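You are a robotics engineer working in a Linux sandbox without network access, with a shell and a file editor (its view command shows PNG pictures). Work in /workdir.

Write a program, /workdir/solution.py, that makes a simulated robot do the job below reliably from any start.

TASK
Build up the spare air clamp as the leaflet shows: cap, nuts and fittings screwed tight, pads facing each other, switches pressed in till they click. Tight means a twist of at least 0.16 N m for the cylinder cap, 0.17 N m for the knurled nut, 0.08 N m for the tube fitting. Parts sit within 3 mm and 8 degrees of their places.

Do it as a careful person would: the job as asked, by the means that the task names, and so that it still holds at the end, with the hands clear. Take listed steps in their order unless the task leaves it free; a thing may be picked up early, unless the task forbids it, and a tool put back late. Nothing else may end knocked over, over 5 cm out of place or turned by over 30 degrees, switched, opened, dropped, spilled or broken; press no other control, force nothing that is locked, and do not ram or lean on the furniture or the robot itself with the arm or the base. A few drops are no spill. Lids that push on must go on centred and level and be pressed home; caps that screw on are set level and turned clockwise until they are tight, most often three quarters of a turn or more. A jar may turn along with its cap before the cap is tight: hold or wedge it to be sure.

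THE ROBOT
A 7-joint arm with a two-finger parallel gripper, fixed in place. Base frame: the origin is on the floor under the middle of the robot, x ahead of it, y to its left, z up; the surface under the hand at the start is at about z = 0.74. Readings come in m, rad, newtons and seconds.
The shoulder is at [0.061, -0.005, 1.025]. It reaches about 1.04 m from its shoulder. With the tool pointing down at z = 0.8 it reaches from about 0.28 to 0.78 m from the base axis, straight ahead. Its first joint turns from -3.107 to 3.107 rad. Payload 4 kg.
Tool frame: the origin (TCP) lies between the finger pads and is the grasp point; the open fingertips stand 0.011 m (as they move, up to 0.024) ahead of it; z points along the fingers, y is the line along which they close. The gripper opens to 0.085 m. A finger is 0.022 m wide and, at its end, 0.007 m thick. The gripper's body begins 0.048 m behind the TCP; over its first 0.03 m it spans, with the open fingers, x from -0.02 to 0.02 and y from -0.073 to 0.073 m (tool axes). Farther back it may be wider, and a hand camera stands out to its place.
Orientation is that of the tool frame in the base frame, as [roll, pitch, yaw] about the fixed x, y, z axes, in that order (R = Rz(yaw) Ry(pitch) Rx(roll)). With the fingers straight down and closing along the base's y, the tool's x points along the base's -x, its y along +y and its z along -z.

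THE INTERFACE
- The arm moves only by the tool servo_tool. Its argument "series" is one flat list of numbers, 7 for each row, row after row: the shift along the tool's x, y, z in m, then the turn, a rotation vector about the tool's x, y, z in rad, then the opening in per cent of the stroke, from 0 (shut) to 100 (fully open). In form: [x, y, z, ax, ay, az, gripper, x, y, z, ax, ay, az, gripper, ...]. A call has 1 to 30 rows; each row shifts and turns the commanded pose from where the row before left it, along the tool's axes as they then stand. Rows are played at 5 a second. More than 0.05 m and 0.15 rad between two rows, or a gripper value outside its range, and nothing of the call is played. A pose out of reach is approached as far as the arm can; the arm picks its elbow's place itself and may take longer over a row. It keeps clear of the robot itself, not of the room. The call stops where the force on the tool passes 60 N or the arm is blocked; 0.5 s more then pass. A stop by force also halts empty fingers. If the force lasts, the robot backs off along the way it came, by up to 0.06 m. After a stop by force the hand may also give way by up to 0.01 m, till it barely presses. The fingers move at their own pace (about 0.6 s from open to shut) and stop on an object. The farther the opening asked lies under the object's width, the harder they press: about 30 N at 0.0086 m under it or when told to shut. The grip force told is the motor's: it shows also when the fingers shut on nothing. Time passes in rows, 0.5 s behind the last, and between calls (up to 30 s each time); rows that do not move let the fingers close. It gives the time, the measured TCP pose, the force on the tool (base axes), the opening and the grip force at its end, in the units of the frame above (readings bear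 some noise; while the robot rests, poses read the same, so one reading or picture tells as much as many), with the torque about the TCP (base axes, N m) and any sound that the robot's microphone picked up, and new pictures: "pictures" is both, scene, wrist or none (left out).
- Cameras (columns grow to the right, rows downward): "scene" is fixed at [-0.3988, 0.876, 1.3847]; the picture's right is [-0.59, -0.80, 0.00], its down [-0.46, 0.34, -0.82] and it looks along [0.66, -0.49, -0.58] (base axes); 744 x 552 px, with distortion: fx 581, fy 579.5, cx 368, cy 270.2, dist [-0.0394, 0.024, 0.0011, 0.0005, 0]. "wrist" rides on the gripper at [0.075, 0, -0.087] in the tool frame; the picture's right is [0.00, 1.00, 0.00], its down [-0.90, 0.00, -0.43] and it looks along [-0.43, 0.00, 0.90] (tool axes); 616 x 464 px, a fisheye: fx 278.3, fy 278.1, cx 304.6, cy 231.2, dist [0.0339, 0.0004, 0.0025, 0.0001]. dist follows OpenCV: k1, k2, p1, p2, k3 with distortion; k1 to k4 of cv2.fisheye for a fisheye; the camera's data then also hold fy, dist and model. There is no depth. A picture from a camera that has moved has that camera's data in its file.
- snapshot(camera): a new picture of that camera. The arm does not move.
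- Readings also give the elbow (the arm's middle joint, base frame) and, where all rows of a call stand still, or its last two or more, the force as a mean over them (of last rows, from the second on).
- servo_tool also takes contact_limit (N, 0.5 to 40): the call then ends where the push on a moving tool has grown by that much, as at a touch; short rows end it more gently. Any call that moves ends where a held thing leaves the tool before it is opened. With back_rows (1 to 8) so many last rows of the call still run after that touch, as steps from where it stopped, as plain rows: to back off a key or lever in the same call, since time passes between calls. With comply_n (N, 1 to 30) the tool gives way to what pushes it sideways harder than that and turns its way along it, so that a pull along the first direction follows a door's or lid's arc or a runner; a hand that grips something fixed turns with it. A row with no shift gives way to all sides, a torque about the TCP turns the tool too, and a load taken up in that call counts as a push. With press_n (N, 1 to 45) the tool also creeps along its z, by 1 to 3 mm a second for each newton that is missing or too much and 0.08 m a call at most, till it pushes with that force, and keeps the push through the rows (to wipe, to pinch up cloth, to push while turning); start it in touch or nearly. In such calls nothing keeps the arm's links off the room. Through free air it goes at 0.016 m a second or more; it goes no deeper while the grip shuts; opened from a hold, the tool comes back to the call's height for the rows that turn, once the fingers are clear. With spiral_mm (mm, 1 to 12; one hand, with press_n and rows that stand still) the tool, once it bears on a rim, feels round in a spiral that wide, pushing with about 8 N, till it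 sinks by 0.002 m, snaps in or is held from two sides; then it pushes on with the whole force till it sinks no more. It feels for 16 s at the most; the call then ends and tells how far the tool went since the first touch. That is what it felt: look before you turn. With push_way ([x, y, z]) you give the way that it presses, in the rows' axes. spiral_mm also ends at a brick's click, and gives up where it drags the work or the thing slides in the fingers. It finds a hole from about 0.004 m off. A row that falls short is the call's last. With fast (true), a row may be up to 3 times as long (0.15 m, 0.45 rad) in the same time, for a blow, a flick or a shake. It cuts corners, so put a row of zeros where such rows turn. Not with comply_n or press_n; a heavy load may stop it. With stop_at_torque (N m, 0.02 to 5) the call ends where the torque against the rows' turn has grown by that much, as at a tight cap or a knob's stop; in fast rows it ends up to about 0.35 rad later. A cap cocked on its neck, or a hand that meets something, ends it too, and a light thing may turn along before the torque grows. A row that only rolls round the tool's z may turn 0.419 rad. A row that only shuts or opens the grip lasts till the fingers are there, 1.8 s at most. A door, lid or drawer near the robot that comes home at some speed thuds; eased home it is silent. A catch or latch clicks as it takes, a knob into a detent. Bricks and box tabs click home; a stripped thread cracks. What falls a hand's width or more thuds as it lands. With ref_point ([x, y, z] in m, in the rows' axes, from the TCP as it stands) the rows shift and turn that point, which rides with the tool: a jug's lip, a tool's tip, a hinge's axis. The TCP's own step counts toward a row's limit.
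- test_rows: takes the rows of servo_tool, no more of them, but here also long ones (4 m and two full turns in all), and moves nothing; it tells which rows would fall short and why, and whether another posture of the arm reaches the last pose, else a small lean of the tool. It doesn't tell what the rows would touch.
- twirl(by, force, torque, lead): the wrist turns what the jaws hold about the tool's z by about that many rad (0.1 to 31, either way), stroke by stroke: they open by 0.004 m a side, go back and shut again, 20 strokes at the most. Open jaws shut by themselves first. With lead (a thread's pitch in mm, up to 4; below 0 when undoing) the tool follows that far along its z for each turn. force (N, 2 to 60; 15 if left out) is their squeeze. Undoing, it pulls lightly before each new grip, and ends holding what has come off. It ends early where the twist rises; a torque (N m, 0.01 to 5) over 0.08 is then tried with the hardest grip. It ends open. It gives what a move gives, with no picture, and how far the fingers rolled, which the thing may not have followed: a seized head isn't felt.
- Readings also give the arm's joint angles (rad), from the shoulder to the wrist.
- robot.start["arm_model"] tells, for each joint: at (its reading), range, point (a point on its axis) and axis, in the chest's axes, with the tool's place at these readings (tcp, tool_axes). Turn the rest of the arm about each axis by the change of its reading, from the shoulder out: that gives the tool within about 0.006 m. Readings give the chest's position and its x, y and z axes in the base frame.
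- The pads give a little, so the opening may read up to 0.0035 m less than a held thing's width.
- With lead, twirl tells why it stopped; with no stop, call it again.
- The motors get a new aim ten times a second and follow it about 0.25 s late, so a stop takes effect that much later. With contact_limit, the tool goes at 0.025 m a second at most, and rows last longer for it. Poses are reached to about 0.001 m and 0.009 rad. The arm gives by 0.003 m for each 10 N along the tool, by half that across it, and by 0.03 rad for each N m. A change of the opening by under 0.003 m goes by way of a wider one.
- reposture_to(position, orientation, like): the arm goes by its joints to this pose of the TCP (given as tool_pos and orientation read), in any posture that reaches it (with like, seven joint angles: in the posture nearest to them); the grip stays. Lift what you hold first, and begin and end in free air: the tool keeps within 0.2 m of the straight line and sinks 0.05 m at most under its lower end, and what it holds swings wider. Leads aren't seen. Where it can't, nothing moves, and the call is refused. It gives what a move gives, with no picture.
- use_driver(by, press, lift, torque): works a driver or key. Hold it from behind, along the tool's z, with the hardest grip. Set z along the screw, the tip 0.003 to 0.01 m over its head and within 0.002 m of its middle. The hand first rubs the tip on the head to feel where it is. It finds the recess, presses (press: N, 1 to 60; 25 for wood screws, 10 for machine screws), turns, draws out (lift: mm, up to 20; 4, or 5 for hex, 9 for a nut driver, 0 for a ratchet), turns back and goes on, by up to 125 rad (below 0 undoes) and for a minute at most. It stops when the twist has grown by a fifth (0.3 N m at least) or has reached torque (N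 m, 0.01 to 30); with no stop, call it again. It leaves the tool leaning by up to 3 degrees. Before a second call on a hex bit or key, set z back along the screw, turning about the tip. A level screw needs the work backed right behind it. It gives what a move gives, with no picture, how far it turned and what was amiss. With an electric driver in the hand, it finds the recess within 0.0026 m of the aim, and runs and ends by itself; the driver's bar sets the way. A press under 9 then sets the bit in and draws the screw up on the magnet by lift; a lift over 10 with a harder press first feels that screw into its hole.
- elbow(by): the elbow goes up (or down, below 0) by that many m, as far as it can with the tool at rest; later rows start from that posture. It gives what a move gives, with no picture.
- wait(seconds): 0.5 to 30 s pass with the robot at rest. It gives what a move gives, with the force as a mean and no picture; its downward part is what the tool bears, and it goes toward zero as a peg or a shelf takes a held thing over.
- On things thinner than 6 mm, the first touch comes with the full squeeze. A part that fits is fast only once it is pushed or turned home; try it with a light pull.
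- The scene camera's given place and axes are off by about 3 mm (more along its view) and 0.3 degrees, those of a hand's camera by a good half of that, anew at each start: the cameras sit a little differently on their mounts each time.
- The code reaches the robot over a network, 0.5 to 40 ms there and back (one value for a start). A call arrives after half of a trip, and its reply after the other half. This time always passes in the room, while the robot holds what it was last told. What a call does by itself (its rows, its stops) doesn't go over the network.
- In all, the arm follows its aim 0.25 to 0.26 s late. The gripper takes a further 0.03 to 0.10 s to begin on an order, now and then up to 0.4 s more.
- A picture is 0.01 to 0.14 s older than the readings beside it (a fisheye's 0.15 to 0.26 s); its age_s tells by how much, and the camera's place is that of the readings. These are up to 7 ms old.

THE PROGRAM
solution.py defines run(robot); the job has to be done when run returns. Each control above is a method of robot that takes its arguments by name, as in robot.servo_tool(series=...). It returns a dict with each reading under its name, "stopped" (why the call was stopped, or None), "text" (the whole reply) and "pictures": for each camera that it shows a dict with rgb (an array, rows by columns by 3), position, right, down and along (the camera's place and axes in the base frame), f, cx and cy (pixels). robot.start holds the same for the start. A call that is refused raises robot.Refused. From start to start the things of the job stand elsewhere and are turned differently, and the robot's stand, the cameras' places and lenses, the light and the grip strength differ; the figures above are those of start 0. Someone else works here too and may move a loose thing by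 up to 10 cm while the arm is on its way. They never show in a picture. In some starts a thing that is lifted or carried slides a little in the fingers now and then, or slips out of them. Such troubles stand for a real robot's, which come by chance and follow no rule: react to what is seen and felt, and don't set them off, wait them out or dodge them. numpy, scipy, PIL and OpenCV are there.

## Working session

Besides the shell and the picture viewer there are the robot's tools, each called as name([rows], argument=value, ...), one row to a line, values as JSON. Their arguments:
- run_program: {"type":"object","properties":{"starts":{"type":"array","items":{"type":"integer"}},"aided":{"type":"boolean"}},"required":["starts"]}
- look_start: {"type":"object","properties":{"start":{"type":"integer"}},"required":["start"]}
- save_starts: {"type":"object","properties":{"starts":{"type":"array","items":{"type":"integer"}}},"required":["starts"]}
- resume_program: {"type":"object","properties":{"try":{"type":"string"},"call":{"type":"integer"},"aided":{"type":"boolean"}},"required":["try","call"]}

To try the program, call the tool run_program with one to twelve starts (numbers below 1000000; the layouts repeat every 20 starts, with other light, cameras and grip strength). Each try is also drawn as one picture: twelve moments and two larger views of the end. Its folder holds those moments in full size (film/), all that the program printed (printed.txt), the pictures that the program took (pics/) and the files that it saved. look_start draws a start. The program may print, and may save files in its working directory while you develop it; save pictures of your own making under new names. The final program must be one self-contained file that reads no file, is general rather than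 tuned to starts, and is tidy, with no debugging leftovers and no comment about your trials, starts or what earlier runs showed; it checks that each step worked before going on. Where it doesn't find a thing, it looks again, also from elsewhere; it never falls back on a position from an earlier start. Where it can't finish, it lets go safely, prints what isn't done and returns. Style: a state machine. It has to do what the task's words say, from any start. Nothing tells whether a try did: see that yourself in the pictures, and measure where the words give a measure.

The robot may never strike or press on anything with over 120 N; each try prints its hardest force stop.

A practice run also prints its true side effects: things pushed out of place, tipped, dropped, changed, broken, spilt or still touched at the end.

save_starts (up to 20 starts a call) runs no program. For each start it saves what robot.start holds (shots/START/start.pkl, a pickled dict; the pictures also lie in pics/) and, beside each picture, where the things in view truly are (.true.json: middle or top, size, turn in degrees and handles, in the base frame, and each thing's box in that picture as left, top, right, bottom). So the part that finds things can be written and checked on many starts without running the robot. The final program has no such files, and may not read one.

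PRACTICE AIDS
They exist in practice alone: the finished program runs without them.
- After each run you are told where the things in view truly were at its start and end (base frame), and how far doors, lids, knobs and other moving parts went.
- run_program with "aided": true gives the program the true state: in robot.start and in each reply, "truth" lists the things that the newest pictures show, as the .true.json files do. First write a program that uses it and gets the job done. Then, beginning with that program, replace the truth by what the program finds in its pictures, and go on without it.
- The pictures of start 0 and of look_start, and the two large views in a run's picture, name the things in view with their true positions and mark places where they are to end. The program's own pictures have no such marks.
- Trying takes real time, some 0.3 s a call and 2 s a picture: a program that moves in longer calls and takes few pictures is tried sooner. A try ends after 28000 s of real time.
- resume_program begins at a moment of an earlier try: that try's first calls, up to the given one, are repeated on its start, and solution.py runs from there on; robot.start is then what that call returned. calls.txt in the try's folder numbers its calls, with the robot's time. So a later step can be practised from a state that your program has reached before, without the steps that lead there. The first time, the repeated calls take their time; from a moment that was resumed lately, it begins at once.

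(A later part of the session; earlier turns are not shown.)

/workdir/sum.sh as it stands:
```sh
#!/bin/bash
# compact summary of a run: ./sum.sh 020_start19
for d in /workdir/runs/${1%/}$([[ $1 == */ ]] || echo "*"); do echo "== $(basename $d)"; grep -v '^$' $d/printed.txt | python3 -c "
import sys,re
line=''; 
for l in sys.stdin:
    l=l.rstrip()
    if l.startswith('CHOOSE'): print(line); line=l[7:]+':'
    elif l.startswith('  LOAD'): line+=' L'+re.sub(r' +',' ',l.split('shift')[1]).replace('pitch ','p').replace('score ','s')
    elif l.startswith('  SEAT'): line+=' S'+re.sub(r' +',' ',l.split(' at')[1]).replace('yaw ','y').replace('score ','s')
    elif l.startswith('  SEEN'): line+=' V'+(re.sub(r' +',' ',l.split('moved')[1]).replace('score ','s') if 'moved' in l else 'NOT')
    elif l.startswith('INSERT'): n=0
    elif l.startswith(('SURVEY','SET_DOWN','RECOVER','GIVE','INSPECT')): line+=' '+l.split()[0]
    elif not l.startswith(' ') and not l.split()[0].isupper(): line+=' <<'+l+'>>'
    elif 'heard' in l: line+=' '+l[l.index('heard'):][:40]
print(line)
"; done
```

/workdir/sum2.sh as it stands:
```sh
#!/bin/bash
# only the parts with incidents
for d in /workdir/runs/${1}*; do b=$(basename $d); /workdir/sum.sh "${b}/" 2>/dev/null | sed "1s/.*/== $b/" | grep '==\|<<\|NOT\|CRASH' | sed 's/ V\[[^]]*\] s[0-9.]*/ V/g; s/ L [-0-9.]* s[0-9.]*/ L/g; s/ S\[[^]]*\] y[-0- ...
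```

run_program(starts=[64,65,66,67,68,69,70,71,72,73,74,75])

```text
start 64: the program ran to its end; ended at 1105 s after 513 calls; force stops 0; side effects: none; picture: runs/030_start64/film.png
truly, at the start (base frame, m): brass piston middle [0.315, 0.363, 0.765], turned 175.0 degrees; piston spring middle [0.624, 0.331, 0.747], turned -3.0 degrees; clamp jaw middle [0.348, 0.505, 0.767], turned 24.0 degrees; grip pad middle [0.367, 0.342, 0.759], turned -45.0 degrees; clamp jaw middle [0.456, 0.572, 0.767], turned 31.0 degrees; grip pad middle [0.452, 0.161, 0.759], turned -105.0 degrees; cylinder cap middle [0.346, 0.624, 0.747], turned -161.0 degrees; knurled nut middle [0.636, 0.411, 0.747], turned 55.0 degrees; tube fitting middle [0.508, 0.235, 0.755], turned -165.0 degrees; reed switch middle [0.441, 0.224, 0.759], turned -45.0 degrees; knurled nut middle [0.704, 0.282, 0.747], turned -177.0 degrees; tube fitting middle [0.617, 0.099, 0.755], turned -151.0 degrees; reed switch middle [0.469, 0.196, 0.759], turned -45.0 degrees
truly, at the end (base frame, m): brass piston middle [0.49, 0.401, 0.791], turned 159.0 degrees; clamp jaw middle [0.534, 0.357, 0.815], turned -44.0 degrees; grip pad middle [0.465, 0.425, 0.829], turned 134.0 degrees; clamp jaw middle [0.446, 0.444, 0.815], turned 134.0 degrees; grip pad middle [0.514, 0.377, 0.829], turned -43.0 degrees; cylinder cap middle [0.49, 0.401, 0.795], turned 178.0 degrees; knurled nut middle [0.435, 0.456, 0.803], turned -50.0 degrees; tube fitting middle [0.469, 0.334, 0.778], turned -168.0 degrees; reed switch middle [0.531, 0.415, 0.783], turned -44.0 degrees; knurled nut middle [0.545, 0.346, 0.803], turned 88.0 degrees; tube fitting middle [0.424, 0.38, 0.778], turned -123.0 degrees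; reed switch middle [0.504, 0.442, 0.783], turned -45.0 degrees; leaflet middle [0.651, 0.62, 0.873], turned -45.0 degrees; red plug middle [0.756, 0.118, 0.746], turned -45.0 degrees

start 65: the program ran to its end; ended at 1125 s after 510 calls; force stops 0; side effects: none; picture: runs/030_start65/film.png
truly, at the start (base frame, m): brass piston middle [0.123, 0.556, 0.765], turned -44.0 degrees; piston spring middle [0.06, 0.571, 0.747], turned -154.0 degrees; clamp jaw middle [0.147, 0.731, 0.767], turned 135.0 degrees; grip pad middle [0.47, 0.464, 0.759], turned -156.0 degrees; clamp jaw middle [0.305, 0.739, 0.767], turned 84.0 degrees; grip pad middle [0.449, 0.43, 0.759], turned 44.0 degrees; cylinder cap middle [0.027, 0.697, 0.747], turned 92.0 degrees; knurled nut middle [0.363, 0.421, 0.747], turned 86.0 degrees; tube fitting middle [0.089, 0.638, 0.755], turned -116.0 degrees; reed switch middle [0.228, 0.436, 0.759], turned -45.0 degrees; knurled nut middle [0.38, 0.68, 0.747], turned -167.0 degrees; tube fitting middle [0.428, 0.381, 0.755], turned -102.0 degrees; reed switch middle [0.257, 0.408, 0.759], turned -45.0 degrees
truly, at the end (base frame, m): brass piston middle [0.278, 0.614, 0.791], turned -64.0 degrees; clamp jaw middle [0.234, 0.657, 0.815], turned 134.0 degrees; grip pad middle [0.302, 0.589, 0.829], turned -44.0 degrees; clamp jaw middle [0.321, 0.569, 0.815], turned -44.0 degrees; grip pad middle [0.253, 0.637, 0.829], turned 134.0 degrees; cylinder cap middle [0.278, 0.613, 0.795], turned 72.0 degrees; knurled nut middle [0.223, 0.668, 0.803], turned 133.0 degrees; tube fitting middle [0.257, 0.547, 0.778], turned -164.0 degrees; reed switch middle [0.292, 0.654, 0.783], turned -46.0 degrees; knurled nut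 middle [0.333, 0.558, 0.803], turned -164.0 degrees; tube fitting middle [0.211, 0.592, 0.778], turned -99.0 degrees; reed switch middle [0.319, 0.627, 0.783], turned -45.0 degrees; leaflet middle [0.461, 0.796, 0.873], turned -45.0 degrees; red plug middle [0.544, 0.33, 0.746], turned -45.0 degrees

start 66: the program ran to its end; ended at 1423 s after 636 calls; force stops 0; side effects: none; picture: runs/030_start66/film.png
truly, at the start (base frame, m): brass piston middle [0.341, 0.335, 0.765], turned 153.0 degrees; piston spring middle [0.553, 0.42, 0.747], turned 172.0 degrees; clamp jaw middle [0.264, 0.355, 0.767], turned 44.0 degrees; grip pad middle [0.448, 0.455, 0.759], turned 153.0 degrees; clamp jaw middle [0.351, 0.467, 0.767], turned -81.0 degrees; grip pad middle [0.701, 0.215, 0.759], turned 103.0 degrees; cylinder cap middle [0.462, 0.686, 0.747], turned 173.0 degrees; knurled nut middle [0.562, 0.046, 0.747], turned 111.0 degrees; tube fitting middle [0.241, 0.485, 0.755], turned 77.0 degrees; reed switch middle [0.441, 0.153, 0.759], turned -45.0 degrees; knurled nut middle [0.615, 0.348, 0.747], turned 165.0 degrees; tube fitting middle [0.546, 0.171, 0.748], turned 9.0 degrees; reed switch middle [0.469, 0.125, 0.759], turned -45.0 degrees
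truly, at the end (base frame, m): brass piston middle [0.49, 0.33, 0.791], turned 146.0 degrees; clamp jaw middle [0.446, 0.374, 0.815], turned 134.0 degrees; grip pad middle [0.513, 0.305, 0.829], turned -44.0 degrees; clamp jaw middle [0.534, 0.287, 0.815], turned -44.0 degrees; grip pad middle [0.465, 0.355, 0.829], turned 134.0 degrees; cylinder cap middle [0.49, 0.33, 0.795], turned 17.0 degrees; knurled nut middle [0.545, 0.275, 0.803], turned 42.0 degrees; tube fitting middle [0.469, 0.264, 0.778], turned 46.0 degrees; reed switch middle [0.504, 0.371, 0.783], turned -45.0 degrees; knurled nut middle [0.435, 0.385, 0.803], turned 65.0 degrees; tube fitting middle [0.424, 0.309, 0.778], turned 33.0 degrees; reed switch middle [0.531, 0.344, 0.783], turned -46.0 degrees; leaflet middle [0.67, 0.497, 0.873], turned -44.0 degrees; red plug middle [0.756, 0.047, 0.746], turned -45.0 degrees

start 67: the program ran to its end; ended at 628 s after 269 calls; force stops 0; side effects: none; picture: runs/030_start67/film.png
truly, at the start (base frame, m): brass piston middle [0.36, 0.458, 0.765], turned -140.0 degrees; piston spring middle [0.625, 0.471, 0.747], turned 155.0 degrees; clamp jaw middle [0.648, 0.283, 0.767], turned -113.0 degrees; grip pad middle [0.45, 0.0, 0.759], turned 154.0 degrees; clamp jaw middle [0.723, 0.5, 0.767], turned 152.0 degrees; grip pad middle [0.621, 0.418, 0.759], turned -23.0 degrees; cylinder cap middle [0.423, 0.378, 0.747], turned -79.0 degrees; knurled nut middle [0.58, 0.015, 0.747], turned 108.0 degrees; tube fitting middle [0.584, 0.155, 0.748], turned -170.0 degrees; reed switch middle [0.37, 0.197, 0.759], turned -90.0 degrees; knurled nut middle [0.414, 0.14, 0.747], turned -140.0 degrees; tube fitting middle [0.519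, -0.013, 0.755], turned -161.0 degrees; reed switch middle [0.37, 0.157, 0.759], turned -90.0 degrees
truly, at the end (base frame, m): brass piston middle [0.53, 0.287, 0.791], turned -168.0 degrees; clamp jaw middle [0.53, 0.35, 0.815], turned 90.0 degrees; grip pad middle [0.45, 0.0, 0.759], turned 154.0 degrees; clamp jaw middle [0.779, 0.48, 0.767], turned 152.0 degrees; grip pad middle [0.621, 0.418, 0.759], turned -23.0 degrees; cylinder cap middle [0.53, 0.287, 0.795], turned -46.0 degrees; knurled nut middle [0.58, 0.015, 0.747], turned 108.0 degrees; tube fitting middle [0.584, 0.155, 0.748], turned -170.0 degrees; reed switch middle [0.37, 0.197, 0.759], turned -90.0 degrees; knurled nut middle [0.414, 0.14, 0.747], turned -140.0 degrees; tube fitting middle [0.519, -0.013, 0.755], turned -161.0 degrees; reed switch middle [0.37, 0.157, 0.759], turned -90.0 degrees; leaflet middle [0.737, 0.219, 0.873], turned -110.0 degrees

start 68: the program ran to its end; ended at 1060 s after 488 calls; force stops 0; side effects: none; picture: runs/030_start68/film.png
truly, at the start (base frame, m): brass piston middle [0.611, 0.458, 0.765], turned -55.0 degrees; piston spring middle [0.222, 0.353, 0.747], turned -52.0 degrees; clamp jaw middle [0.407, 0.508, 0.767], turned 1.0 degrees; grip pad middle [0.671, 0.048, 0.759], turned 53.0 degrees; clamp jaw middle [0.324, 0.445, 0.767], turned -16.0 degrees; grip pad middle [0.64, 0.374, 0.759], turned -130.0 degrees; cylinder cap middle [0.492, 0.673, 0.747], turned -123.0 degrees; knurled nut middle [0.404, 0.299, 0.747], turned -176.0 degrees; tube fitting middle [0.701, 0.271, 0.755], turned -8.0 degrees; reed switch middle [0.511, 0.153, 0.759], turned -45.0 degrees; knurled nut middle [0.528, 0.074, 0.747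], turned 28.0 degrees; tube fitting middle [0.75, 0.321, 0.755], turned 140.0 degrees; reed switch middle [0.54, 0.125, 0.759], turned -45.0 degrees; contact bridge middle [0.139, 0.575, 0.755], turned -45.0 degrees; contact bridge middle [0.168, 0.603, 0.755], turned -45.0 degrees; contact bridge middle [0.196, 0.631, 0.755], turned -45.0 degrees
truly, at the end (base frame, m): brass piston middle [0.561, 0.33, 0.791], turned -66.0 degrees; clamp jaw middle [0.516, 0.374, 0.815], turned 136.0 degrees; grip pad middle [0.536, 0.355, 0.829], turned 136.0 degrees; clamp jaw middle [0.604, 0.287, 0.815], turned -45.0 degrees; grip pad middle [0.585, 0.306, 0.829], turned -45.0 degrees; cylinder cap middle [0.561, 0.33, 0.795], turned -134.0 degrees; knurled nut middle [0.506, 0.385, 0.803], turned 70.0 degrees; tube fitting middle [0.494, 0.309, 0.778], turned 23.0 degrees; reed switch middle [0.575, 0.371, 0.783], turned -45.0 degrees; knurled nut middle [0.616, 0.275, 0.803], turned -82.0 degrees; tube fitting middle [0.54, 0.264, 0.778], turned 151.0 degrees; reed switch middle [0.602, 0.344, 0.783], turned -45.0 degrees; leaflet middle [0.748, 0.519, 0.873], turned -45.0 degrees; red plug middle [0.827, 0.047, 0.746], turned -45.0 degrees

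start 69: the program ran to its end; ended at 1084 s after 498 calls; force stops 0; side effects: none; picture: runs/030_start69/film.png
truly, at the start (base frame, m): brass piston middle [0.212, 0.451, 0.765], turned 92.0 degrees; piston spring middle [0.137, 0.742, 0.747], turned 92.0 degrees; clamp jaw middle [0.089, 0.622, 0.767], turned 140.0 degrees; grip pad middle [0.202, 0.562, 0.759], turned 55.0 degrees; clamp jaw middle [0.164, 0.682, 0.767], turned -174.0 degrees; grip pad middle [0.38, 0.367, 0.759], turned 94.0 degrees; cylinder cap middle [0.482, 0.514, 0.747], turned 56.0 degrees; knurled nut middle [0.184, 0.498, 0.747], turned -141.0 degrees; tube fitting middle [0.428, 0.45, 0.755], turned -39.0 degrees; reed switch middle [0.299, 0.436, 0.759], turned -45.0 degrees; knurled nut middle [0.561, 0.435, 0.747], turned -177.0 degrees; tube fitting middle [0.368, 0.742, 0.755], turned -67.0 degrees; reed switch middle [0.327, 0.408, 0.759], turned -45.0 degrees; red lead middle [0.555, 0.239, 0.743]; red plug middle [0.614, 0.33, 0.746], turned -45.0 degrees; red plug middle [0.646, 0.299, 0.746], turned -45.0 degrees
truly, at the end (base frame, m): brass piston middle [0.349, 0.613, 0.791], turned 82.0 degrees; clamp jaw middle [0.305, 0.657, 0.815], turned 134.0 degrees; grip pad middle [0.324, 0.638, 0.829], turned 135.0 degrees; clamp jaw middle [0.393, 0.569, 0.815], turned -45.0 degrees; grip pad middle [0.373, 0.588, 0.829], turned -45.0 degrees; cylinder cap middle [0.349, 0.613, 0.795], turned 108.0 degrees; knurled nut middle [0.404, 0.558, 0.803], turned 101.0 degrees; tube fitting middle [0.282, 0.592, 0.778], turned -36.0 degrees; reed switch middle [0.39, 0.627, 0.783], turned -45.0 degrees; knurled nut middle [0.293, 0.668, 0.803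], turned -99.0 degrees; tube fitting middle [0.327, 0.547, 0.778], turned -98.0 degrees; reed switch middle [0.363, 0.654, 0.783], turned -44.0 degrees; leaflet middle [0.532, 0.796, 0.873], turned -45.0 degrees; red plug middle [0.614, 0.33, 0.746], turned -45.0 degrees

start 70: the program ran to its end; ended at 1028 s after 497 calls; force stops 0; side effects: none; picture: runs/030_start70/film.png
truly, at the start (base frame, m): brass piston middle [0.356, 0.464, 0.765], turned 116.0 degrees; piston spring middle [0.361, 0.342, 0.747], turned -96.0 degrees; clamp jaw middle [0.419, 0.39, 0.767], turned -12.0 degrees; grip pad middle [0.421, -0.054, 0.759], turned 135.0 degrees; clamp jaw middle [0.649, 0.506, 0.767], turned -58.0 degrees; grip pad middle [0.668, -0.061, 0.759], turned 50.0 degrees; cylinder cap middle [0.539, 0.395, 0.747], turned 164.0 degrees; knurled nut middle [0.619, 0.171, 0.747], turned 97.0 degrees; tube fitting middle [0.413, 0.295, 0.755], turned -59.0 degrees; reed switch middle [0.37, 0.147, 0.759], turned -90.0 degrees; knurled nut middle [0.488, 0.021, 0.747], turned 16.0 degrees; tube fitting middle [0.65, 0.215, 0.755], turned -19.0 degrees; reed switch middle [0.37, 0.107, 0.759], turned -90.0 degrees; red plug middle [0.518, -0.151, 0.746], turned -90.0 degrees; red lead middle [0.411, -0.173, 0.743]; red plug middle [0.518, -0.195, 0.746], turned -90.0 degrees
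truly, at the end (base frame, m): brass piston middle [0.53, 0.237, 0.791], turned 83.0 degrees; clamp jaw middle [0.53, 0.299, 0.815], turned 90.0 degrees; grip pad middle [0.531, 0.203, 0.829], turned -90.0 degrees; clamp jaw middle [0.53, 0.175, 0.815], turned -90.0 degrees; grip pad middle [0.53, 0.272, 0.829], turned 90.0 degrees; cylinder cap middle [0.53, 0.237, 0.795], turned 147.0 degrees; knurled nut middle [0.53, 0.159, 0.803], turned -38.0 degrees; tube fitting middle [0.468, 0.205, 0.778], turned -89.0 degrees; reed switch middle [0.569, 0.218, 0.783], turned -89.0 degrees; knurled nut middle [0.53, 0.315, 0.803], turned 75.0 degrees; tube fitting middle [0.468, 0.269, 0.778], turned -33.0 degrees; reed switch middle [0.569, 0.256, 0.783], turned -89.0 degrees; leaflet middle [0.789, 0.192, 0.873], turned -91.0 degrees; red plug middle [0.518, -0.151, 0.746], turned -90.0 degrees

start 71: the program ran to its end; ended at 1083 s after 499 calls; force stops 0; side effects: none; picture: runs/030_start71/film.png
truly, at the start (base frame, m): brass piston middle [0.063, 0.419, 0.765], turned 136.0 degrees; piston spring middle [0.35, 0.357, 0.747], turned 178.0 degrees; clamp jaw middle [0.364, 0.534, 0.767], turned -137.0 degrees; grip pad middle [0.336, 0.18, 0.759], turned 33.0 degrees; clamp jaw middle [0.083, 0.665, 0.767], turned -169.0 degrees; grip pad middle [0.468, 0.406, 0.759], turned 132.0 degrees; cylinder cap middle [0.186, 0.715, 0.747], turned -146.0 degrees; knurled nut middle [0.425, 0.288, 0.747], turned 73.0 degrees; tube fitting middle [0.269, 0.618, 0.755], turned 170.0 degrees; reed switch middle [0.228, 0.295, 0.759], turned -45.0 degrees; knurled nut middle [0.304, 0.297, 0.747], turned -23.0 degrees; tube fitting middle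 [0.19, 0.57, 0.755], turned 25.0 degrees; reed switch middle [0.257, 0.267, 0.759], turned -45.0 degrees; red plug middle [0.544, 0.189, 0.746], turned -45.0 degrees; leaflet middle [0.49, 0.616, 0.873], turned -43.0 degrees; red lead middle [0.484, 0.097, 0.743]
truly, at the end (base frame, m): brass piston middle [0.278, 0.471, 0.791], turned 111.0 degrees; clamp jaw middle [0.321, 0.428, 0.815], turned -46.0 degrees; grip pad middle [0.254, 0.496, 0.829], turned 135.0 degrees; clamp jaw middle [0.234, 0.515, 0.815], turned 136.0 degrees; grip pad middle [0.302, 0.448, 0.829], turned -46.0 degrees; cylinder cap middle [0.278, 0.472, 0.795], turned -156.0 degrees; knurled nut middle [0.223, 0.527, 0.803], turned 143.0 degrees; tube fitting middle [0.211, 0.45, 0.778], turned 143.0 degrees; reed switch middle [0.319, 0.486, 0.783], turned -44.0 degrees; knurled nut middle [0.333, 0.416, 0.803], turned -151.0 degrees; tube fitting middle [0.257, 0.405, 0.778], turned -66.0 degrees; reed switch middle [0.292, 0.513, 0.783], turned -45.0 degrees; leaflet middle [0.49, 0.616, 0.873], turned -43.0 degrees; red plug middle [0.544, 0.189, 0.746], turned -45.0 degrees

start 72: the program ran to its end; ended at 1011 s after 480 calls; force stops 0; side effects: none; picture: runs/030_start72/film.png
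truly, at the start (base frame, m): brass piston middle [0.129, 0.779, 0.765], turned 36.0 degrees; piston spring middle [0.407, 0.396, 0.747], turned -162.0 degrees; clamp jaw middle [0.046, 0.7, 0.767], turned 125.0 degrees; grip pad middle [0.025, 0.554, 0.759], turned -3.0 degrees; clamp jaw middle [0.118, 0.668, 0.767], turned -152.0 degrees; grip pad middle [0.228, 0.714, 0.759], turned -76.0 degrees; cylinder cap middle [0.288, 0.652, 0.747], turned 137.0 degrees; knurled nut middle [0.365, 0.449, 0.747], turned 57.0 degrees; tube fitting middle [0.418, 0.336, 0.755], turned 44.0 degrees; reed switch middle [0.193, 0.401, 0.759], turned -45.0 degrees; knurled nut middle [0.376, 0.303, 0.747], turned 136.0 degrees; tube fitting middle [0.066, 0.616, 0.755], turned 117.0 degrees; reed switch middle [0.221, 0.373, 0.759], turned -45.0 degrees
truly, at the end (base frame, m): brass piston middle [0.243, 0.578, 0.791], turned 63.0 degrees; clamp jaw middle [0.199, 0.622, 0.815], turned 134.0 degrees; grip pad middle [0.219, 0.602, 0.829], turned 135.0 degrees; clamp jaw middle [0.286, 0.533, 0.815], turned -45.0 degrees; grip pad middle [0.266, 0.553, 0.829], turned -44.0 degrees; cylinder cap middle [0.243, 0.578, 0.795], turned 164.0 degrees; knurled nut middle [0.298, 0.523, 0.803], turned -75.0 degrees; tube fitting middle [0.221, 0.511, 0.778], turned 42.0 degrees; reed switch middle [0.284, 0.592, 0.783], turned -45.0 degrees; knurled nut middle [0.187, 0.633, 0.803], turned -163.0 degrees; tube fitting middle [0.176, 0.556, 0.778], turned 73.0 degrees; reed switch middle [0.257, 0.619, 0.783], turned -46.0 degrees; leaflet middle [0.429, 0.724, 0.873], turned -49.0 degrees; red plug middle [0.508, 0.295, 0.746], turned -45.0 degrees

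start 73: the program ran to its end; ended at 1492 s after 669 calls; force stops 0; side effects: none; picture: runs/030_start73/film.png
truly, at the start (base frame, m): brass piston middle [0.155, 0.497, 0.765], turned 70.0 degrees; piston spring middle [0.344, 0.629, 0.747], turned 176.0 degrees; clamp jaw middle [-0.029, 0.586, 0.767], turned -58.0 degrees; grip pad middle [0.388, 0.442, 0.759], turned -61.0 degrees; clamp jaw middle [0.064, 0.529, 0.767], turned -74.0 degrees; grip pad middle [0.305, 0.665, 0.759], turned 120.0 degrees; cylinder cap middle [0.21, 0.676, 0.747], turned 16.0 degrees; knurled nut middle [0.435, 0.51, 0.747], turned 175.0 degrees; tube fitting middle [0.356, 0.421, 0.748], turned -135.0 degrees; reed switch middle [0.228, 0.366, 0.759], turned -45.0 degrees; knurled nut middle [0.407, 0.402, 0.747], turned 115.0 degrees; tube fitting middle [0.242, 0.289, 0.755], turned -67.0 degrees; reed switch middle [0.257, 0.337, 0.759], turned -45.0 degrees; red plug middle [0.544, 0.259, 0.746], turned -45.0 degrees; red lead middle [0.484, 0.168, 0.743]; red plug middle [0.575, 0.228, 0.746], turned -45.0 degrees
truly, at the end (base frame, m): brass piston middle [0.278, 0.543, 0.791], turned 61.0 degrees; clamp jaw middle [0.321, 0.499, 0.815], turned -45.0 degrees; grip pad middle [0.302, 0.518, 0.829], turned -46.0 degrees; clamp jaw middle [0.235, 0.586, 0.815], turned 134.0 degrees; grip pad middle [0.254, 0.566, 0.829], turned 135.0 degrees; cylinder cap middle [0.278, 0.542, 0.795], turned -23.0 degrees; knurled nut middle [0.223, 0.598, 0.803], turned 113.0 degrees; tube fitting middle [0.211, 0.521, 0.778], turned 105.0 degrees; reed switch middle [0.319, 0.556, 0.783], turned -46.0 degrees; knurled nut middle [0.333, 0.487,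 0.803], turned -72.0 degrees; tube fitting middle [0.257, 0.476, 0.778], turned -84.0 degrees; reed switch middle [0.292, 0.583, 0.783], turned -45.0 degrees; leaflet middle [0.451, 0.735, 0.873], turned -46.0 degrees; red plug middle [0.544, 0.259, 0.746], turned -45.0 degrees

start 74: the program ran to its end; ended at 1077 s after 497 calls; force stops 0; side effects: none; picture: runs/030_start74/film.png
truly, at the start (base frame, m): brass piston middle [0.105, 0.534, 0.765], turned 102.0 degrees; piston spring middle [0.474, 0.512, 0.747], turned 163.0 degrees; clamp jaw middle [0.128, 0.631, 0.767], turned -179.0 degrees; grip pad middle [0.199, 0.543, 0.759], turned 168.0 degrees; clamp jaw middle [0.17, 0.764, 0.767], turned -38.0 degrees; grip pad middle [0.488, 0.426, 0.759], turned 92.0 degrees; cylinder cap middle [0.098, 0.717, 0.747], turned -1.0 degrees; knurled nut middle [0.392, 0.42, 0.747], turned -74.0 degrees; tube fitting middle [0.047, 0.683, 0.755], turned 61.0 degrees; reed switch middle [0.264, 0.401, 0.759], turned -45.0 degrees; knurled nut middle [0.34, 0.405, 0.747], turned 130.0 degrees; tube fitting middle [0.196, 0.707, 0.755], turned 57.0 degrees; reed switch middle [0.292, 0.373, 0.759], turned -45.0 degrees
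truly, at the end (base frame, m): brass piston middle [0.314, 0.578, 0.791], turned 79.0 degrees; clamp jaw middle [0.27, 0.622, 0.815], turned 135.0 degrees; grip pad middle [0.337, 0.553, 0.829], turned -45.0 degrees; clamp jaw middle [0.357, 0.534, 0.815], turned -44.0 degrees; grip pad middle [0.289, 0.603, 0.829], turned 135.0 degrees; cylinder cap middle [0.313, 0.578, 0.795], turned -25.0 degrees; knurled nut middle [0.368, 0.523, 0.803], turned 166.0 degrees; tube fitting middle [0.247, 0.556, 0.778], turned 18.0 degrees; reed switch middle [0.354, 0.592, 0.783], turned -45.0 degrees; knurled nut middle [0.258, 0.633, 0.803], turned 177.0 degrees; tube fitting middle [0.292, 0.511, 0.778], turned 26.0 degrees; reed switch middle [0.327, 0.619, 0.783], turned -46.0 degrees; leaflet middle [0.493, 0.717, 0.873], turned -49.0 degrees; red plug middle [0.579, 0.295, 0.746], turned -45.0 degrees

start 75: the program ran to its end; ended at 1099 s after 507 calls; force stops 0; side effects: none; picture: runs/030_start75/film.png
truly, at the start (base frame, m): brass piston middle [0.401, 0.281, 0.765], turned 53.0 degrees; piston spring middle [0.598, 0.363, 0.747], turned -173.0 degrees; clamp jaw middle [0.511, 0.513, 0.767], turned -92.0 degrees; grip pad middle [0.642, 0.416, 0.759], turned -44.0 degrees; clamp jaw middle [0.609, 0.504, 0.767], turned -22.0 degrees; grip pad middle [0.365, 0.334, 0.759], turned 83.0 degrees; cylinder cap middle [0.384, 0.424, 0.747], turned 137.0 degrees; knurled nut middle [0.52, 0.086, 0.747], turned 142.0 degrees; tube fitting middle [0.442, 0.16, 0.755], turned 145.0 degrees; reed switch middle [0.37, 0.197, 0.759], turned -90.0 degrees; knurled nut middle [0.392, 0.07, 0.747], turned 113.0 degrees; tube fitting middle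 [0.628, 0.239, 0.755], turned -111.0 degrees; reed switch middle [0.37, 0.157, 0.759], turned -90.0 degrees
truly, at the end (base frame, m): brass piston middle [0.53, 0.287, 0.791], turned 39.0 degrees; clamp jaw middle [0.53, 0.349, 0.815], turned 90.0 degrees; grip pad middle [0.53, 0.252, 0.829], turned -89.0 degrees; clamp jaw middle [0.53, 0.225, 0.815], turned -90.0 degrees; grip pad middle [0.529, 0.322, 0.829], turned 90.0 degrees; cylinder cap middle [0.53, 0.287, 0.795], turned 106.0 degrees; knurled nut middle [0.53, 0.365, 0.803], turned -164.0 degrees; tube fitting middle [0.468, 0.255, 0.778], turned 97.0 degrees; reed switch middle [0.569, 0.268, 0.783], turned -90.0 degrees; knurled nut middle [0.53, 0.209, 0.803], turned 164.0 degrees; tube fitting middle [0.468, 0.319, 0.778], turned -140.0 degrees; reed switch middle [0.569, 0.306, 0.783], turned -90.0 degrees; leaflet middle [0.781, 0.318, 0.873], turned -92.0 degrees; red plug middle [0.518, -0.101, 0.746], turned -90.0 degrees
```

```bash
cd /workdir && ./sum2.sh 030 500; grep -c "heard: pop\|crack" runs/030_*/printed.txt; grep -n "^PRESS" runs/030_*/printed.txt; grep -v "^\s*$" runs/030_start67/printed.txt | grep -v "^    " | tail -70 | cut -c1-330
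```

```text
== 030_start64
jaw t214: V <<pick: the fingers missed the jaw>> R SV
None t1103: <<The air clamp is built up.>>
== 030_start65
jaw t213: V <<pick: the jaw has left the fingers>> R SV
None t1123: <<The air clamp is built up.>>
== 030_start66
None t1420: <<The air clamp is built up.>>
== 030_start67
jaw t280: <<drag: the jaw is out of reach>> R SV
jaw t369: <<drag: the jaw is out of reach>> R SV
jaw t458: <<drag: the jaw is out of reach>> R SV
jaw t553: <<drag: the jaw is out of reach>> R SV
jaw t618: GIVE_UP <<Not done: jaw 2, knurled nut 1, knurled nut 2, grip pad 1, grip pad 2, tube fitting 1, tube fitting 2, reed switch 1, reed switch 2.>>
== 030_start68
None t1058: <<The air clamp is built up.>>
== 030_start69
knurled nut t286: V <<pick: the fingers missed the knurled nut>> R SV
None t1082: <<The air clamp is built up.>>
== 030_start70
None t1025: <<The air clamp is built up.>>
== 030_start71
None t1080: <<The air clamp is built up.>>
== 030_start72
None t1008: <<The air clamp is built up.>>
== 030_start73
jaw t254: V <<pick: the fingers missed the jaw>> R SV
knurled nut t390: V <<pick: the knurled nut has left the fingers>> R SV
None t1490: <<The air clamp is built up.>>
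== 030_start74
knurled nut t471: V <<pick: the fingers missed the knurled nut>> R SV
None t1075: <<The air clamp is built up.>>
== 030_start75
jaw t242: V <<pick: the fingers missed the jaw>> R SV
None t1096: <<The air clamp is built up.>>
runs/030_start64/printed.txt:0
runs/030_start65/printed.txt:0
runs/030_start66/printed.txt:0
runs/030_start67/printed.txt:0
runs/030_start68/printed.txt:0
runs/030_start69/printed.txt:0
runs/030_start70/printed.txt:0
runs/030_start71/printed.txt:1
runs/030_start72/printed.txt:0
runs/030_start73/printed.txt:0
runs/030_start74/printed.txt:0
runs/030_start75/printed.txt:0
runs/030_start71/printed.txt:567:PRESS reed switch t1035
  SEEN cylinder cap moved[-0.3  0.1  0. ] score 0.86
  GRASP[-107.   90.   26.] g0 l0 r0 d6.0 open 62 cost 0.4 cpu 1
PICK cylinder cap t124
ALIGN cylinder cap t136
  LOAD cylinder cap shift 0.2 score 0.82
INSERT cylinder cap t139
SCREW cylinder cap t149
TIGHTEN cylinder cap t186
RELEASE cylinder cap t199
CHECK cylinder cap t203
  SEAT cylinder cap at[-0.  -0.  47.6] yaw 0.0 score 0.87
CHOOSE jaw t204
APPROACH jaw t204
  SEEN jaw moved[-0.3 -0.1  0. ] score 0.71
  GRASP[127.  16.  58.] g0 l0 r0 d6.0 open 42 cost 0.5 cpu 0
PICK jaw t211
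ALIGN jaw t222
  LOAD jaw shift -0.5 score 0.69
INSERT jaw t229
RELEASE jaw t239
CHECK jaw t242
  SEAT jaw at[ 0.2 62.8 47.8] yaw -0.1 score 0.83
CHOOSE jaw t244
APPROACH jaw t244
  SEEN jaw moved[ 56.  -19.9   0. ] score 0.62
CHOOSE jaw t252
EXAMINE jaw t252
  IDENT jaw n4 at[249. 193.  27.] exp 0.62 -> [249. 193.  27.] tilt 0.0 score 0.59 cpu 54
CHOOSE jaw t280
DRAG jaw t280
drag: the jaw is out of reach
RECOVER jaw t280
SURVEY jaw t314
  FOUND 0.7782795947211261 [('switch rack', [-160.0, -70.0, 6.0], 0.9), ('knurled nut', [-116.0, -147.0, 7.0], 0.88), ('knurled nut', [50.0, -272.0, 7.0], 0.9), ('grip pad', [-80.0, -287.0, 19.0], 0.84), ('tube fitting', [-11.0, -300.0, 15.0], 0.68), ('tube fitting', [54.0, -132.0, 8.0], 0.64), ('reed switch', [-160.0, -90.0, 19
EXAMINE jaw t343
CHOOSE jaw t343
EXAMINE jaw t343
  IDENT jaw n10 at[249. 193.  27.] exp 0.81 -> [249. 193.  27.] tilt 0.0 score 0.55 cpu 50
CHOOSE jaw t369
DRAG jaw t369
drag: the jaw is out of reach
RECOVER jaw t369
SURVEY jaw t403
  FOUND 0.7782795947211261 [('switch rack', [-160.0, -70.0, 6.0], 0.94), ('knurled nut', [-116.0, -147.0, 7.0], 0.9), ('knurled nut', [50.0, -272.0, 7.0], 0.9), ('grip pad', [-80.0, -287.0, 19.0], 0.86), ('tube fitting', [-11.0, -300.0, 15.0], 0.69), ('tube fitting', [54.0, -132.0, 8.0], 0.73), ('reed switch', [-160.0, -90.0, 19
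EXAMINE jaw t434
CHOOSE jaw t434
EXAMINE jaw t434
  IDENT jaw n12 at[250. 193.  27.] exp 0.89 -> [249. 193.  27.] tilt 0.0 score 0.56 cpu 77
CHOOSE jaw t458
DRAG jaw t458
drag: the jaw is out of reach
RECOVER jaw t458
SURVEY jaw t492
  FOUND 0.7782795947211261 [('switch rack', [-160.0, -70.0, 6.0], 0.82), ('knurled nut', [-116.0, -147.0, 7.0], 0.91), ('knurled nut', [50.0, -272.0, 7.0], 0.92), ('grip pad', [-80.0, -286.0, 19.0], 0.85), ('tube fitting', [-11.0, -300.0, 15.0], 0.73), ('tube fitting', [54.0, -132.0, 8.0], 0.71), ('reed switch', [-160.0, -89.0, 
EXAMINE jaw t526
CHOOSE jaw t526
EXAMINE jaw t526
  IDENT jaw n12 at[250. 193.  27.] exp 0.8 -> [249. 193.  27.] tilt 0.0 score 0.61 cpu 64
CHOOSE jaw t553
DRAG jaw t553
drag: the jaw is out of reach
RECOVER jaw t553
SURVEY jaw t588
  FOUND 0.7782795947211261 [('switch rack', [-161.0, -70.0, 6.0], 0.94), ('knurled nut', [-116.0, -148.0, 7.0], 0.89), ('knurled nut', [50.0, -272.0, 7.0], 0.92), ('grip pad', [-80.0, -287.0, 19.0], 0.84), ('tube fitting', [-11.0, -300.0, 15.0], 0.75), ('tube fitting', [54.0, -132.0, 8.0], 0.67), ('reed switch', [-160.0, -90.0, 
EXAMINE jaw t618
CHOOSE jaw t618
EXAMINE jaw t618
GIVE_UP jaw t618
PARK jaw t618
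Not done: jaw 2, knurled nut 1, knurled nut 2, grip pad 1, grip pad 2, tube fitting 1, tube fitting 2, reed switch 1, reed switch 2.
```

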